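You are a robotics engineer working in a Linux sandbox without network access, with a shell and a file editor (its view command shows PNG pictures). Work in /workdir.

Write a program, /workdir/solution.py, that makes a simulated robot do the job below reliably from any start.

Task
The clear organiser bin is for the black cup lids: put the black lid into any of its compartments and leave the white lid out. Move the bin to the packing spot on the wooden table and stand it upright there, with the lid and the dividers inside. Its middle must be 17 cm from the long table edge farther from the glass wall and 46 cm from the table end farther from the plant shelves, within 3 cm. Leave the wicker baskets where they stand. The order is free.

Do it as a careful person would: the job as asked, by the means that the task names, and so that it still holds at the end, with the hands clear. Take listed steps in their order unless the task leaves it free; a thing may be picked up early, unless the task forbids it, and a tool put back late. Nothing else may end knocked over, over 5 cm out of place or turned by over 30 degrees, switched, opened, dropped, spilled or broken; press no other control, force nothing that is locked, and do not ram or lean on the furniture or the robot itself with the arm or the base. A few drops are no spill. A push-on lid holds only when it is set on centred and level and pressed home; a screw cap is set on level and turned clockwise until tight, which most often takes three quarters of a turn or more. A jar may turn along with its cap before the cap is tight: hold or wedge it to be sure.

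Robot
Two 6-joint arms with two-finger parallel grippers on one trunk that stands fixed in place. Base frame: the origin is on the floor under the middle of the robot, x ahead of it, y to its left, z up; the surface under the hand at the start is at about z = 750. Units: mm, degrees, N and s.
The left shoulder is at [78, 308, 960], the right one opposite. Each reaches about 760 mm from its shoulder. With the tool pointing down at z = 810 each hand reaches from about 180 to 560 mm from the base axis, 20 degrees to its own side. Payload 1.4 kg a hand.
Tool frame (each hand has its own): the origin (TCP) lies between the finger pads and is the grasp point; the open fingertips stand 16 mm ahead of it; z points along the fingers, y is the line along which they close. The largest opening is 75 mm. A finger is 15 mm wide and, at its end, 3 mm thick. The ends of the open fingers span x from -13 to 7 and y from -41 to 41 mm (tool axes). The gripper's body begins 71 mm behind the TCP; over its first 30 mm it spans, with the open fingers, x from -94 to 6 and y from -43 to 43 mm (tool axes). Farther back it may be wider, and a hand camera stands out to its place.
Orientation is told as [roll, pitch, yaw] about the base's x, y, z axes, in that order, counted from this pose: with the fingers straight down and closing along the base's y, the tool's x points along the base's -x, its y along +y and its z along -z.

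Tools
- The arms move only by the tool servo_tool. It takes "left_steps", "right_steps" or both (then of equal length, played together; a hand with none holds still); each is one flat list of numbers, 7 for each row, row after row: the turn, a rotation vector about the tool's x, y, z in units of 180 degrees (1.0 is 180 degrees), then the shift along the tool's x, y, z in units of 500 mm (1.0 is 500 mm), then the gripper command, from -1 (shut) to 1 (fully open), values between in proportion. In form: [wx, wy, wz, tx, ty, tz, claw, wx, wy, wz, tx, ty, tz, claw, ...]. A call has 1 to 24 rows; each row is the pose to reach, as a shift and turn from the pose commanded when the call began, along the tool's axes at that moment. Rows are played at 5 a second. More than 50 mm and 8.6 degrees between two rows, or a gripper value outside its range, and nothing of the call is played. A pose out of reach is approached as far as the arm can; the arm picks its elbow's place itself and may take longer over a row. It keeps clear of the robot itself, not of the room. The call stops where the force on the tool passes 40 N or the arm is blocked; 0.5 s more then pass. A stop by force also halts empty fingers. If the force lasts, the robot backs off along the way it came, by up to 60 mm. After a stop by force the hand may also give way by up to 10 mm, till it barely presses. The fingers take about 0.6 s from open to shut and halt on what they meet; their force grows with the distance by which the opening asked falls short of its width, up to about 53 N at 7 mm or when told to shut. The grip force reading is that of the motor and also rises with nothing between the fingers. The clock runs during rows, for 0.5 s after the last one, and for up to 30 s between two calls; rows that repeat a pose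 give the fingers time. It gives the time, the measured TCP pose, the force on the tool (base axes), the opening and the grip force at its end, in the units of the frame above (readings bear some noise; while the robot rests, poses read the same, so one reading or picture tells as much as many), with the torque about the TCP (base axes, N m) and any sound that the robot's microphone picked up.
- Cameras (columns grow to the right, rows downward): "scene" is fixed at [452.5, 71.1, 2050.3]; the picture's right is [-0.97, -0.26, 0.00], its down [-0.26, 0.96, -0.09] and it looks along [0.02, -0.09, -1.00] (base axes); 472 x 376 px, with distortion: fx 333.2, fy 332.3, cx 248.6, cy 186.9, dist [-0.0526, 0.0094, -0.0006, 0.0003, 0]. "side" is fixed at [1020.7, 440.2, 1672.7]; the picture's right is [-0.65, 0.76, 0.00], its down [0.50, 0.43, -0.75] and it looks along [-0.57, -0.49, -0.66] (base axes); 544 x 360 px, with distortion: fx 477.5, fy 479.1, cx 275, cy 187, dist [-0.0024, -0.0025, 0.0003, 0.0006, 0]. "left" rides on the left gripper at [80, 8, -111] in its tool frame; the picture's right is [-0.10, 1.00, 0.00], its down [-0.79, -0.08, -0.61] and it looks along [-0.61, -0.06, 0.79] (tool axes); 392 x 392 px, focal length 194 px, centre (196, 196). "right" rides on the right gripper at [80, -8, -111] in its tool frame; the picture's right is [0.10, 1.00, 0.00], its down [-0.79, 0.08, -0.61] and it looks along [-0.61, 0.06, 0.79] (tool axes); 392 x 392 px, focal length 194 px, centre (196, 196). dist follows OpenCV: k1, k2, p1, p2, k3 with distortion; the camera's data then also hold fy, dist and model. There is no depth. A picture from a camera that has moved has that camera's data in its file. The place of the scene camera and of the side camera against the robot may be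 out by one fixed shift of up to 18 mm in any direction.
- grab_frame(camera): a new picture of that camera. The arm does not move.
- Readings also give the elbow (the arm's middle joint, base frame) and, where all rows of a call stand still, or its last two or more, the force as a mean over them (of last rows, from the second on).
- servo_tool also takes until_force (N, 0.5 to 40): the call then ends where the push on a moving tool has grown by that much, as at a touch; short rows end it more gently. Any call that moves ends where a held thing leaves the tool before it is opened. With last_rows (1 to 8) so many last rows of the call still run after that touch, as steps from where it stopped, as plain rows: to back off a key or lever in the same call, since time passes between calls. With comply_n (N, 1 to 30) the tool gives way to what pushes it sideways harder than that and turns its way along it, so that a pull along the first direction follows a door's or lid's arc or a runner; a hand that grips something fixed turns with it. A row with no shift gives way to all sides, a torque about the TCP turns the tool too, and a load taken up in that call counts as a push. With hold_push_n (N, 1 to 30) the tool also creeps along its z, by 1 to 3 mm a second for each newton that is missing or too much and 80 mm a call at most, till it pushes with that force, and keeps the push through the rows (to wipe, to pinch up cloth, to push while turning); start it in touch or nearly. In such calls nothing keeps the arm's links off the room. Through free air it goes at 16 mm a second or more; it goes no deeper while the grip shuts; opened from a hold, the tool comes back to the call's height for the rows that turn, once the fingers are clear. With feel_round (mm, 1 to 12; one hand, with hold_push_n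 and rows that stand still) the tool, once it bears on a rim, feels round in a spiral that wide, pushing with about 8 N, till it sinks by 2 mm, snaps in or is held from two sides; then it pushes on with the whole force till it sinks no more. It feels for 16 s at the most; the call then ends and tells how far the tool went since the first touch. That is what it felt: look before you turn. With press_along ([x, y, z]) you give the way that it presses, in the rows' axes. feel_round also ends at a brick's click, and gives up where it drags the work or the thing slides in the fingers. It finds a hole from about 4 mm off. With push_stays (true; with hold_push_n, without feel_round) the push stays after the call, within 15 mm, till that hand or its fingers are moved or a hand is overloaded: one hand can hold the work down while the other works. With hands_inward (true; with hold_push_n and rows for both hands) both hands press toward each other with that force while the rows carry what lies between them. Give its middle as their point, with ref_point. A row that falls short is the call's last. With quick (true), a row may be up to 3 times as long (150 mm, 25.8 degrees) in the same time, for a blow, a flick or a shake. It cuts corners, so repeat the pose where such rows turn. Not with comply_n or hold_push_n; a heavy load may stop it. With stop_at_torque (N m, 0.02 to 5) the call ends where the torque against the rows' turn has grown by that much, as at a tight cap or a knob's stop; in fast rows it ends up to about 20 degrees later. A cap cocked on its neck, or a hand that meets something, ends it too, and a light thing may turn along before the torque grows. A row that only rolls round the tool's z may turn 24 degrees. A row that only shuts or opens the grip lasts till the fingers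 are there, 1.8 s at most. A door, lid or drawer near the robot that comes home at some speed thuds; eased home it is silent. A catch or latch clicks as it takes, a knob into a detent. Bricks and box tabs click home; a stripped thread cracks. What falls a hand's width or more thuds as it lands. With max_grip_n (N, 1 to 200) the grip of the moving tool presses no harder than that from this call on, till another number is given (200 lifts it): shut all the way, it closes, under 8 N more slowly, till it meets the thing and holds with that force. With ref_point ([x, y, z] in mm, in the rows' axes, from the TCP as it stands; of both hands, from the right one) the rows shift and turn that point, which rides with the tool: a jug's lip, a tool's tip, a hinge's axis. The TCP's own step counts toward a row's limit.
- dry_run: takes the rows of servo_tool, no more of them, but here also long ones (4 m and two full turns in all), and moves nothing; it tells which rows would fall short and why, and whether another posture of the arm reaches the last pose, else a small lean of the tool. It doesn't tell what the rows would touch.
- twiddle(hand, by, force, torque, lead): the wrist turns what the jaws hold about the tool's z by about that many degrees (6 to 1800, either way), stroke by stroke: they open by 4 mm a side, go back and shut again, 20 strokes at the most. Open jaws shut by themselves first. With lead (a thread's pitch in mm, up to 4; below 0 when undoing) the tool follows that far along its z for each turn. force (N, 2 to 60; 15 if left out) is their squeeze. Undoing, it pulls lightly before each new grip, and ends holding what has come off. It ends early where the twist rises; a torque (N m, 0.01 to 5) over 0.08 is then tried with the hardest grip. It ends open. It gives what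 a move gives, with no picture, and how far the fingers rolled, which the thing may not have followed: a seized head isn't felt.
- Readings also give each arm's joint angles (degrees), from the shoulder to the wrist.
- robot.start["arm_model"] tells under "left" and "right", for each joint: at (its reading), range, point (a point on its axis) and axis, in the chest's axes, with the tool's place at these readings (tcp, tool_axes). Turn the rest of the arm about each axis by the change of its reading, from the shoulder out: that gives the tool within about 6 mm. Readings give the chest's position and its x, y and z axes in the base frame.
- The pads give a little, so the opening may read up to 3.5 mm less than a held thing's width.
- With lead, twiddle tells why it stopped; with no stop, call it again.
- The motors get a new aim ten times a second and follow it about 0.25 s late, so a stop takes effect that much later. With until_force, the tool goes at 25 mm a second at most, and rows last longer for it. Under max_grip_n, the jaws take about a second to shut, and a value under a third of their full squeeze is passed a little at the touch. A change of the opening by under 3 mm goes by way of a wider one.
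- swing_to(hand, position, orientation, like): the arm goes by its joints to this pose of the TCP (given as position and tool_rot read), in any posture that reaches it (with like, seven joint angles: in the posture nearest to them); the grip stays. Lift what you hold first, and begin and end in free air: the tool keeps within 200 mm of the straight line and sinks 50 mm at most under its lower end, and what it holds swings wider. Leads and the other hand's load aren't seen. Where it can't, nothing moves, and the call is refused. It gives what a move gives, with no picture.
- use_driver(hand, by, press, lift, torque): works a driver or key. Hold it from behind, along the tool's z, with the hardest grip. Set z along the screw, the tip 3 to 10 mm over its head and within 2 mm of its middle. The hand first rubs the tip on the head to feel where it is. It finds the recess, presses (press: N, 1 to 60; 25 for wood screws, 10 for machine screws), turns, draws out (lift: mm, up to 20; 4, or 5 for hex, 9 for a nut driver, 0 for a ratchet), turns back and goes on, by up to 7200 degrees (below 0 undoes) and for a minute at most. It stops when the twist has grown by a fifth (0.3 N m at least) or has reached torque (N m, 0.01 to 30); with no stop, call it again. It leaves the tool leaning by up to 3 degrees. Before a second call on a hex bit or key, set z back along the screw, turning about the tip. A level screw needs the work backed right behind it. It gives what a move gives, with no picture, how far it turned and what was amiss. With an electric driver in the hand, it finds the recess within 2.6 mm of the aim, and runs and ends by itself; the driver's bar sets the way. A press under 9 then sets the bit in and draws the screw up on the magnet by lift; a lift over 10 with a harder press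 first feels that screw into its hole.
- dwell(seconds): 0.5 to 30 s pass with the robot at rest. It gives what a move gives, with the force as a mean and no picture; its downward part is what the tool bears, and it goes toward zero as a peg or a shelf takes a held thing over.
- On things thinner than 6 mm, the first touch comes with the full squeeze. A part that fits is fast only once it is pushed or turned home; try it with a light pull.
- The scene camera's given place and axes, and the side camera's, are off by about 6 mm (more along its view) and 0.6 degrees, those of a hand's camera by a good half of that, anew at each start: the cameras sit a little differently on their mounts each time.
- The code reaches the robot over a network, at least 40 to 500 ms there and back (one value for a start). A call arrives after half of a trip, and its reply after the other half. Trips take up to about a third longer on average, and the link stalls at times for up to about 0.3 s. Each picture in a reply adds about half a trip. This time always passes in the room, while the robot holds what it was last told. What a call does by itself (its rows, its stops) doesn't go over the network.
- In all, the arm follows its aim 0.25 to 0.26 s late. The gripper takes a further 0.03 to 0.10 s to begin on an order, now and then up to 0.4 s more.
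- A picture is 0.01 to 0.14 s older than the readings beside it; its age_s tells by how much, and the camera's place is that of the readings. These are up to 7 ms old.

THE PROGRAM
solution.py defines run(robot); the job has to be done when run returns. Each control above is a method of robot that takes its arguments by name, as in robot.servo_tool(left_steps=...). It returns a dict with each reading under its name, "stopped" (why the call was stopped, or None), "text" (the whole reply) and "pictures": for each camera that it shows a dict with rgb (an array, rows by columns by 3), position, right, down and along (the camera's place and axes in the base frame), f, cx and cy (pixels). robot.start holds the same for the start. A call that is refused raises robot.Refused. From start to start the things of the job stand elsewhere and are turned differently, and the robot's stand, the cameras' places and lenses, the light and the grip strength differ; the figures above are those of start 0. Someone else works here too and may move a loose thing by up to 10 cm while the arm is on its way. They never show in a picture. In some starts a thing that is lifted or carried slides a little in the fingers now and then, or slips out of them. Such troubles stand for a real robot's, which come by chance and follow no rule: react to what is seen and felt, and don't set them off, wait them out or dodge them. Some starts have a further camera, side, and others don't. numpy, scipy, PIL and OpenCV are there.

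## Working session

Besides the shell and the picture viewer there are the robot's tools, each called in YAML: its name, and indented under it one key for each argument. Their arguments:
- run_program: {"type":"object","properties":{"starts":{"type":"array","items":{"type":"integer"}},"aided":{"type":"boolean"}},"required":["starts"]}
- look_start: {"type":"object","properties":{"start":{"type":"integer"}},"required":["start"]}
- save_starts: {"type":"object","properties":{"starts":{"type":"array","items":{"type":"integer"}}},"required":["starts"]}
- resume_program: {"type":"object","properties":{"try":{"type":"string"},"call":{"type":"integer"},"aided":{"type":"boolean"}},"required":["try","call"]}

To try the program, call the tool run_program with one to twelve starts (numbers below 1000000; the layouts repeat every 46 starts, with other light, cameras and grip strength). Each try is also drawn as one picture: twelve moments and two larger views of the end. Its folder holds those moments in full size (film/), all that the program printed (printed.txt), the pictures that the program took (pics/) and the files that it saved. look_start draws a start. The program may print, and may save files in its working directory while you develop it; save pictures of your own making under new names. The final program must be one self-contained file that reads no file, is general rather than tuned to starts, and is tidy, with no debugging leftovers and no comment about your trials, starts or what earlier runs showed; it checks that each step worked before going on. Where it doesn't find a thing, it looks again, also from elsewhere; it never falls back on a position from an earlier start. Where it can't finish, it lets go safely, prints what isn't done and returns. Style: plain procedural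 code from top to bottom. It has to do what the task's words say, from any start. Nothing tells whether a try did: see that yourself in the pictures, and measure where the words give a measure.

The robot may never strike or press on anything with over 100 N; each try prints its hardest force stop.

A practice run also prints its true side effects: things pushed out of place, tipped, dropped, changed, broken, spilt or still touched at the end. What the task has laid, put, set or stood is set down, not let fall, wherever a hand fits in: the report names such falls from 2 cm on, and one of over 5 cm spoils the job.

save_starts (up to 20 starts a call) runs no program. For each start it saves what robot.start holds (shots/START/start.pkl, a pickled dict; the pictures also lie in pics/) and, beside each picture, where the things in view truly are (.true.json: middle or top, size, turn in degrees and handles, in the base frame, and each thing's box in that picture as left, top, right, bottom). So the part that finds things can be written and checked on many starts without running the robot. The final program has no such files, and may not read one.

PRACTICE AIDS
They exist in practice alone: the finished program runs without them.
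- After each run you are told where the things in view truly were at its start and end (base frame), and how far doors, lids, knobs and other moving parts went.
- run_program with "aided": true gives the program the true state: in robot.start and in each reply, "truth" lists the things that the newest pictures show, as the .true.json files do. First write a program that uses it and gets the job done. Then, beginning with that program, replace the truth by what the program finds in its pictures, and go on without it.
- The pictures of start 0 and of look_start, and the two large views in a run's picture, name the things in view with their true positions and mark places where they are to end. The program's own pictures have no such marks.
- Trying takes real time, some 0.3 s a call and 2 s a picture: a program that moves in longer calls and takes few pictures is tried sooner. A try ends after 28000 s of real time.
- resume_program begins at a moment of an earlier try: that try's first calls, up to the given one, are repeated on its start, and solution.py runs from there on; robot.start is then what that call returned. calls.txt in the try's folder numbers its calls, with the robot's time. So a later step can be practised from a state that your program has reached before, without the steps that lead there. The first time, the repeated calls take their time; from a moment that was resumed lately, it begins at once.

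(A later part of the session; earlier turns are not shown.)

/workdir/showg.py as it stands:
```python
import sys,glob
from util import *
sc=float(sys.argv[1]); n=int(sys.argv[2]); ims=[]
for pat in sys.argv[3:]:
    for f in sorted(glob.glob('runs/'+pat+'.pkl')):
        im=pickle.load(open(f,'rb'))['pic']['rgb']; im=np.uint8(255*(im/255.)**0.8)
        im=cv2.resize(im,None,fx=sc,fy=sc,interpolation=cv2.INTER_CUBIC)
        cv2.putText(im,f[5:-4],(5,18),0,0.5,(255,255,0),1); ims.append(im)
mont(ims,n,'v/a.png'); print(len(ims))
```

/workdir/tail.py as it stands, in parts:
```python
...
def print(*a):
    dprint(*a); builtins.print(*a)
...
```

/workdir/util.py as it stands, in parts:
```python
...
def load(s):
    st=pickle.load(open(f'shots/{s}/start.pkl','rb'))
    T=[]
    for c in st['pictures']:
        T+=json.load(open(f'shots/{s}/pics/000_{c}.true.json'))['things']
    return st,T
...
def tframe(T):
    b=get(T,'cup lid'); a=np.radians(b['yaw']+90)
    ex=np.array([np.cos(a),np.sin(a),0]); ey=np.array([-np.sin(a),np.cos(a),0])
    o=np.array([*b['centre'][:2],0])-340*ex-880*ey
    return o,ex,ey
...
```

```bash
cd /workdir && for s in 0 3 9 12; do echo == $s; n=$(grep -n "choose_grip" runs/014_start$s/log.txt | tail -1 | cut -d: -f1); tail -n +$n runs/014_start$s/log.txt | grep -v "shift\|fit_lid\|fit_bin" | sed -e 's/np.float64//g' -e 's/  */ /g' -e 's/\([0-9]\.[0-9]\)[0-9]*/\1/g' | awk '/^ err/{printf " %s",$0;next}{printf "\n%s",$0}' | cut -c1-190 | head -30; done
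```

```text
== 0

 40 choose_grip namespace(azimuth=0, pitch=20, inset=(23.0))
 41 71s swing left 7 p [448.4, 264.6, 942.7] F [1.9, -0.7, 2.4] open 74.8 0.1 q [ 19 -1 154 -40 109 -82]   err [ 0.7 0.7 -1. ] [-0.2 0.5 0.1]
 43 73s move left 4 p [449.5, 266.4, 879.6] F [-0.1, -2.3, 5.1] open 74.8 0.0 q [ 19 20 158 -65 109 -82]   err [ 0.2 -0. 0.6] [-0.3 -0.2 0.3]
 45 75s move left 4 p [476.3, 269.6, 881.1] F [-2.3, 0.4, 2.1] open 74.8 0.1 q [ 17 22 152 -63 107 -83]   err [0.2 0.1 1.4] [-0.4 -0.1 0.4]
 47 77s move left 4 p [489.7, 270.5, 879.9] F [-1.0, -1.0, 5.0] open 74.8 0.2 q [ 16 24 149 -62 106 -84]   err [ 0.8 0.1 -0. ] [-0.1 -0.1 -0. ]
 49 81s pinch_lid left 10 p [487.2, 272.0, 889.2] F [-1.7, 0.6, -1.7] open 27.7 0.0 q [ 16 21 150 -59 106 -84] 
 50 83s set_fingers left 4 p [489.7, 271.5, 893.1] F [-0.1, -1.1, -0.3] open 17.6 29.1 q [ 16 21 149 -59 106 -85] 
 51 84s move left 4 p [488.8, 270.6, 931.4] F [-1.4, 0.8, -3.4] open 17.5 29.0 q [ 16 10 148 -47 106 -85]   err [-0.9 -0.9 -1.7] [ 0.1 0.3 -0.2]
 TRUE black [523.0, 274.0, 916.0] yaw -89.0 tilt 21 [890.0, 942.0]
 52 held_lid_middle [-8 0 54]
 53 86s move left 4 p [487.2, 270.1, 1016.9] F [3.1, 1.3, -3.0] open 17.5 28.0 q [ 16 -6 138 -21 106 -85]   err [-1.6 -0.5 -3.1] [0.1 0.1 0. ]
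 54 90s swing left 11 p [296.8, -34.7, 1045.9] F [-2.0, 10.0, -5.8] open 17.5 28.8 q [ 68 28 60 78 117 -28]   err [-0.5 -3.6 1.3] [-0.7 0.2 -0.5]
 TRUE black [316.0, -35.0, 1011.0] yaw -92.0 tilt 59 [965.0, 1057.0]
 56 92s move left 5 p [288.1, -22.2, 943.0] F [1.5, -4.1, 0.6] open 17.5 28.3 q [ 68 23 90 53 115 -28]   err [ 0.6 -0.6 -1.2] [ 0.5 -0.2 0.3]
 TRUE black [307.0, -21.0, 907.0] yaw -92.0 tilt 61 [861.0, 954.0]
 57 held_lid_middle [-10 0 60]
 59 95s move left 6 p [287.2, -18.8, 873.5] F [-0.5, -0.2, 2.2] open 17.5 28.2 q [ 67 26 102 38 114 -28]   err [ 0.6 -0.4 2.6] [-0.1 0. 0. ]
 60 96s move left 3 p [285.8, -19.5, 857.6] F [-0.3, -0.4, 2.4] open 17.6 28.5 q [ 68 28 104 34 114 -28]   err [-0.8 -1.1 1.7] [-0.1 0. -0.1]
 61 98s set_fingers left 4 p [285.9, -19.3, 857.3] F [0.1, -0.1, 1.4] open 33.8 0.0 q [ 68 28 104 34 114 -28] 
 62 100s move left 9 p [268.6, -17.5, 885.4] F [0.8, -0.6, -2.9] open 33.8 0.0 q [ 70 24 102 42 115 -26]   err [-0.5 -0.1 -3.7] [ 0.6 0.4 -0. ]
 63 102s move left 4 p [259.3, -15.5, 951.7] F [-0.2, 3.9, -3.3] open 33.8 0.1 q [ 71 20 92 56 115 -24]   err [-0.1 1.2 -1.4] [ 0.4 0.2 -0.1]
 64 103s move left 2 p [260.2, -14.7, 999.7] F [0.2, 1.1, -2.3] open 33.8 0.2 q [ 71 19 82 67 115 -25]   err [ 0.9 0.8 -0.3] [ 0.2 0.1 -0. ]
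 65 109s swing left 24 p [139.1, 591.7, 1020.1] F [1.4, 2.4, -0.3] open 73.8 0.2 q [-75 3 92 70 90 0]   err [1.1 2.1 0.1] [ 0.1 0.3 -0.1]
 TRUE black [307.0, -18.0, 763.0] yaw -91.0 tilt 180 [754.0, 773.0]
 66 find_lid [311.6 -32.1 750. 0. 0. 0. ]
Done: the bin stands on its spot with the black lid in it.
== 3

 43 choose_grip namespace(azimuth=0, pitch=20, inset=(25.0))
 44 69s swing left 7 p [542.3, 161.6, 937.3] F [5.0, -2.9, -0.9] open 75.0 0.2 q [ 30 25 120 -28 122 -75]   err [ 1. -1.9 -5.7] [-0. 0.9 -0.2]
 46 71s move left 4 p [544.1, 162.5, 869.1] F [-3.6, 1.6, 2.0] open 75.0 0.0 q [ 30 36 122 -41 122 -75]   err [-3.2 1.7 -4.5] [0.3 0.9 0.1]
 48 73s move left 4 p [574.1, 170.1, 875.4] F [-4.2, 1.6, 1.9] open 75.0 0.2 q [ 27 38 117 -40 119 -76]   err [-1.2 1.1 1.3] [ 0.2 -0. 0.1]
 50 74s move left 4 p [589.4, 168.2, 875.1] F [-4.8, 1.5, 1.8] open 75.0 0.2 q [ 26 41 113 -39 118 -76]   err [-0.3 -0.7 1.4] [ 0. -0.1 0.1]
 52 78s pinch_lid left 10 p [588.2, 170.0, 880.5] F [-1.2, 1.4, 0.2] open 28.0 0.1 q [ 26 39 113 -36 118 -76] 
 53 80s set_fingers left 4 p [591.0, 169.8, 886.2] F [0.6, -1.8, -1.8] open 18.0 26.0 q [ 26 39 113 -37 118 -76] 
 54 81s move left 4 p [590.1, 169.6, 921.3] F [0.4, -0.5, -2.5] open 17.8 28.9 q [ 26 33 111 -30 118 -76]   err [-0.9 -0.2 -4.9] [ 0.4 0.5 -0. ]
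 TRUE black [623.0, 169.0, 912.0] yaw -89.0 tilt 22 [885.0, 939.0]
 55 held_lid_middle [-8 0 52]
 56 83s move left 4 p [589.2, 170.8, 1012.0] F [-0.9, 0.1, -3.3] open 17.9 28.8 q [ 26 23 104 -11 118 -76]   err [-0.9 1.2 -8. ] [ 0.1 0.2 -0. ]
 57 86s swing left 11 p [369.2, -116.2, 1045.2] F [-0.6, 2.9, -1.1] open 17.9 29.4 q [ 63 44 34 75 106 -60]   err [1. 0.4 1.8] [-0.2 -0.5 -0.1]
 TRUE black [384.0, -133.0, 1012.0] yaw -122.0 tilt 60 [966.0, 1058.0]
 59 88s move left 5 p [385.0, -107.5, 941.6] F [2.2, -5.3, 2.8] open 17.9 29.4 q [ 60 39 66 49 103 -59]   err [0.5 1.1 1.2] [-0.2 -0.2 0.3]
 TRUE black [398.0, -124.0, 907.0] yaw -120.0 tilt 62 [859.0, 956.0]
 60 held_lid_middle [22 0 20]
 62 91s move left 8 p [385.3, -140.0, 835.0] F [-1.5, 4.6, 2.1] open 17.9 29.0 q [ 62 52 69 35 104 -58]   err [-2. 2.6 0.6] [ 0.1 0.1 -0. ]
 63 93s move left 3 p [392.1, -146.7, 834.9] F [-2.9, 4.8, 3.5] open 16.3 27.5 q [ 62 53 68 33 105 -58]   err [ 4.8 -4.1 15.5] [-1.1 -1.5 0.2]
 64 94s set_fingers left 4 p [391.1, -144.0, 827.0] F [-2.1, 3.7, 1.6] open 34.5 0.0 q [ 62 54 68 33 105 -58] 
 65 97s move left 10 p [375.9, -133.8, 852.1] F [2.5, -5.4, -0.3] open 34.5 0.1 q [ 62 48 72 36 105 -57]   err [ 0.2 1.6 -6.3] [ 0.5 0.3 -0.1]
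 66 98s move left 4 p [366.1, -128.5, 912.1] F [0.1, 1.0, -2.2] open 34.5 0.1 q [ 63 43 66 47 105 -57]   err [-1.4 0.6 -7.5] [ 0.6 0.6 -0.2]
 67 100s move left 3 p [366.5, -130.6, 1001.0] F [-4.1, 9.7, -4.3] open 34.5 0.0 q [ 63 47 40 69 105 -57]   err [ 0.4 -2.1 1. ] [-0.4 -0.1 -0.1]
 68 106s swing left 24 p [308.0, 558.5, 1021.6] F [3.9, 3.6, 1.5] open 65.3 0.0 q [-43 13 80 70 94 -13] 
 69 108s swing left 7 p [136.8, 592.6, 1019.9] F [2.3, 4.1, 2.3] open 75.1 0.1 q [-75 3 92 70 90 -1]   err [-0.5 2.7 -0.1] [ 0.2 0.3 -0.4]
 TRUE black [385.0, -142.0, 763.0] yaw -106.0 tilt 0 [754.0, 773.0]
 70 find_lid None
Setback: the black lid is not in view
 71 find_lid None
Setback: the black lid is not in view
== 9

 40 choose_grip namespace(azimuth=30, pitch=35, inset=(27.0))
 41 71s swing left 8 p [182.6, 535.7, 937.4] F [-0.8, 0.9, 3.3] open 75.0 0.1 q [-34 -30 158 8 125 -60]   err [1.5 2.4 2.3] [-0. -0.4 -0.4]
 43 73s move left 4 p [180.6, 536.0, 867.5] F [0.3, 0.3, 2.7] open 75.0 0.1 q [-34 -12 169 -21 125 -60]   err [-1.3 -0.9 -0.3] [ 0.1 -0.1 0. ]
 45 75s move left 4 p [184.3, 563.1, 868.0] F [-1.7, -2.8, 1.5] open 75.0 0.0 q [-40 -6 165 -26 121 -66]   err [-1.1 -0.8 -0.7] [0.1 0.4 0.1]
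 47 77s move left 4 p [188.9, 578.3, 866.3] F [-1.5, -2.1, 4.5] open 75.0 0.1 q [-43 -3 164 -30 118 -67]   err [-0. -0.5 -1.7] [-0.1 0.2 -0.2]
 49 80s pinch_lid left 10 p [189.6, 584.4, 903.7] F [2.7, 0.1, -1.6] open 28.3 0.0 q [-44 -13 158 -15 118 -68] 
 50 82s set_fingers left 4 p [191.8, 587.1, 907.3] F [0.2, -1.4, 0.9] open 18.1 31.5 q [-44 -13 158 -16 118 -68] 
 51 84s move left 4 p [192.1, 586.4, 944.8] F [-0.2, 0.7, -3.1] open 18.0 30.8 q [-44 -20 152 -2 118 -68]   err [ 0.3 -0.7 -2.5] [-0.2 0.1 -0.1]
 TRUE black [209.0, 611.0, 925.0] yaw -40.0 tilt 36 [879.0, 970.0]
 52 held_lid_middle [-26 0 58]
 53 86s move left 3 p [190.7, 585.0, 1017.7] F [0.6, -0.6, -2.6] open 18.0 30.0 q [-44 -27 139 19 118 -68]   err [-1.4 -1.4 -2.3] [ 0.1 -0. 0.2]
 54 89s swing left 12 p [223.8, 280.6, 1044.8] F [0.1, 3.3, -3.6] open 12.6 31.2 q [ 41 -29 116 81 118 -23]   err [ 0.6 1.6 -2.2] [-0.3 0.3 -0. ]
 TRUE black [225.0, 267.0, 1011.0] yaw -64.0 tilt 88 [948.0, 1074.0]
 56 91s move left 5 p [249.8, 276.8, 947.1] F [-2.8, 0.2, -1.2] open 11.7 24.4 q [ 36 -24 136 56 116 -28]   err [-0.1 -1.7 -0.4] [ 0.5 -0.1 0.1]
 TRUE black [251.0, 259.0, 910.0] yaw -62.0 tilt 95 [845.0, 974.0]
 57 held_lid_middle [-2 0 52]
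 59 94s move left 6 p [264.6, 257.0, 860.8] F [0.6, 0.9, 1.9] open 11.2 31.0 q [ 37 -10 147 31 116 -25]   err [ 0.3 -1.4 -1.8] [-0.2 0.1 -0. ]
 60 95s move left 3 p [263.4, 258.9, 847.3] F [-1.2, -0.1, 2.3] open 11.2 30.9 q [ 37 -8 150 27 116 -25]   err [-0.9 0.5 -0.3] [0.1 0.1 0.1]
 61 97s set_fingers left 4 p [263.3, 259.1, 847.2] F [-0.3, 1.3, 1.5] open 34.2 0.0 q [ 37 -8 150 27 116 -25] 
 62 100s move left 9 p [247.6, 249.8, 877.5] F [0.3, 1.0, -1.9] open 34.2 0.1 q [ 42 -13 145 39 117 -20]   err [-1. -0.5 -1.4] [0.1 0.3 0. ]
 63 101s move left 4 p [240.1, 245.2, 944.3] F [1.2, 0.9, -3.7] open 34.2 0.1 q [ 45 -19 133 59 117 -17]   err [ 0.6 0.3 -0.8] [ 0.1 0.2 -0.1]
 64 102s move left 3 p [240.7, 244.6, 998.6] F [-1.1, 0.4, -1.9] open 34.2 0.0 q [ 45 -20 122 71 117 -17]   err [ 0.6 -0.6 -1.4] [-0.2 -0.2 -0. ]
 65 108s swing left 24 p [-60.7, 563.9, 1016.9] F [-0.7, 0.3, -1.1] open 70.9 0.0 q [-114 1 95 70 92 -1] 
 66 109s swing left 1 p [-90.1, 553.0, 1018.8] F [2.5, -3.2, -2.1] open 75.0 0.0 q [-120 1 94 70 90 0]   err [ 3.6 -4.7 -1.2] [-0.3 0.4 -0.4]
 TRUE black [282.0, 253.0, 763.0] yaw -38.0 tilt 180 [754.0, 773.0]
 67 find_lid None
Setback: the black lid is not in view
 68 find_lid None
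Setback: the black lid is not in view
== 12

 49 choose_grip namespace(azimuth=0, pitch=20, inset=(22.0))
 50 84s swing left 7 p [441.2, 294.9, 932.3] F [3.2, 1.5, 0.7] open 75.0 0.1 q [ 12 -2 159 -44 100 -86]   err [ 1.4 0.1 -2.3] [-0.1 0.6 0.1]
 52 85s move left 4 p [447.4, 297.6, 866.8] F [-1.0, -0.1, 3.4] open 75.0 0.1 q [ 11 21 160 -68 100 -87]   err [-2. 1.1 -3.1] [0.2 0.6 0.3]
 54 87s move left 4 p [478.2, 296.9, 871.2] F [-3.2, -0.7, 1.7] open 75.0 0.0 q [ 10 23 153 -63 99 -88]   err [ 0.4 -0.5 0.7] [-0.1 -0.3 -0. ]
 56 88s move left 4 p [490.8, 297.4, 871.2] F [-4.7, -0.8, 3.2] open 75.0 0.0 q [ 9 24 150 -62 98 -88]   err [-0.2 -0.6 -0. ] [-0. -0. 0.1]
 58 92s pinch_lid left 10 p [491.5, 297.6, 881.0] F [-0.6, -1.2, -2.4] open 27.9 0.1 q [ 9 21 150 -58 98 -88] 
 59 94s set_fingers left 4 p [494.1, 297.6, 885.9] F [0.4, -0.8, -0.2] open 17.2 27.5 q [ 9 21 150 -59 98 -88] 
 60 96s move left 4 p [494.1, 297.5, 925.8] F [0.9, 0.7, -4.2] open 13.1 25.9 q [ 9 10 148 -46 98 -88]   err [ 0. -0.1 -0.1] [0. 0.1 0. ]
 TRUE black [508.0, 297.0, 906.0] yaw -89.0 tilt 44 [862.0, 951.0]
 61 held_lid_middle [-12 0 58]
 62 98s move left 4 p [492.7, 297.8, 1019.2] F [-0.1, 0.0, -4.4] open 13.1 25.6 q [ 9 -7 138 -18 98 -88]   err [-1.4 0.3 -0.8] [ 0. 0.2 -0.1]
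 63 101s swing left 13 p [267.6, -46.2, 1050.0] F [-2.2, 9.0, -5.7] open 13.3 27.8 q [ 72 21 69 72 114 -37]   err [-3.4 2.1 -1.2] [-0.4 0.4 -0.1]
 TRUE black [261.0, -56.0, 1017.0] yaw -100.0 tilt 83 [963.0, 1071.0]
 65 103s move left 5 p [288.3, -45.2, 945.5] F [-0.6, -1.1, 2.4] open 13.3 27.2 q [ 69 23 90 50 111 -41]   err [-1. 1.7 1.4] [-0. -0.3 0.1]
 TRUE black [282.0, -52.0, 912.0] yaw -100.0 tilt 85 [859.0, 965.0]
 66 held_lid_middle [-32 0 32]
 68 105s move left 7 p [310.8, -45.1, 848.0] F [-0.4, -1.5, 1.9] open 13.3 27.4 q [ 66 30 104 26 110 -44]   err [ 1.2 -11.2 5.8] [-2.4 -0.8 -0.3]
 69 106s move left 3 p [311.9, -46.1, 834.8] F [-0.1, -1.6, 3.1] open 12.8 27.2 q [ 66 31 105 23 110 -44]   err [ 2.3 -12.2 7.6] [-2.7 -1. -0.3]
 70 108s set_fingers left 4 p [310.2, -39.1, 831.1] F [-0.4, -0.2, 2.1] open 34.0 0.0 q [ 65 31 106 23 110 -45] 
 71 110s move left 9 p [291.2, -32.0, 858.5] F [1.5, -1.3, -2.3] open 34.0 0.0 q [ 68 26 106 30 111 -43]   err [-3.1 1.8 -4.4] [ 1. 0.4 -0.2]
 72 112s move left 4 p [281.4, -29.8, 924.4] F [0.5, 0.4, -4.4] open 34.0 0.1 q [ 69 20 99 44 111 -41]   err [-1.1 -0.5 -1.9] [ 0.2 0.1 -0. ]
 73 113s move left 3 p [281.2, -27.8, 995.8] F [1.1, 0.8, -2.8] open 34.0 0.0 q [ 69 18 85 60 111 -42]   err [-0.2 2. -4.2] [ 0.5 0.2 -0.1]
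 74 119s swing left 24 p [191.2, 580.1, 1016.7] F [1.4, 3.3, 0.9] open 74.6 0.2 q [-63 4 91 69 92 -3] 
 75 120s swing left 2 p [138.1, 592.3, 1020.1] F [3.0, 5.2, 2.9] open 74.6 0.1 q [-75 3 92 70 90 0]   err [1. 2.2 0.1] [ 0.1 0.4 -0.2]
 TRUE black [303.0, -61.0, 763.0] yaw -60.0 tilt 180 [754.0, 773.0]
 76 find_lid None
Setback: the black lid is not in view
 77 find_lid None
Setback: the black lid is not in view
```

```bash
cd /workdir && python - <<'EOF'
from util import *
from collections import Counter
C={}
for s in list(range(38))+[39]:
    st,T=load(s); o,ex,ey=tframe(T); yaw=round(np.degrees(np.arctan2(ex[1],ex[0])))
    C.setdefault((yaw,int(round(o@ex,-1)),int(round(o@ey,-1))),[]).append(s)
for k in sorted(C): print(k,C[k])
EOF
```

```text
(0, 180, -710) [20, 21]
(0, 180, -660) [7, 12, 24, 35]
(0, 180, -610) [0, 37]
(0, 230, -710) [11, 14, 16, 22, 25, 31]
(0, 230, -660) [2, 19, 33, 39]
(0, 230, -610) [4, 23, 36]
(0, 280, -710) [3, 5, 18, 28]
(0, 280, -660) [8, 10, 15, 17, 26, 27, 30, 34]
(0, 280, -610) [13]
(45, 180, -710) [32]
(45, 180, -610) [29]
(45, 230, -710) [1]
(45, 230, -660) [6]
(45, 230, -610) [9]
```

```bash
cd /workdir && python showg.py 1.0 4 '014_start0/g052*' '014_start0/g057*' '014_start3/g055*' '014_start3/g060*' '014_start9/g052*' '014_start9/g057*' '014_start12/g061*' '014_start12/g066*'
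```

```text
8
```

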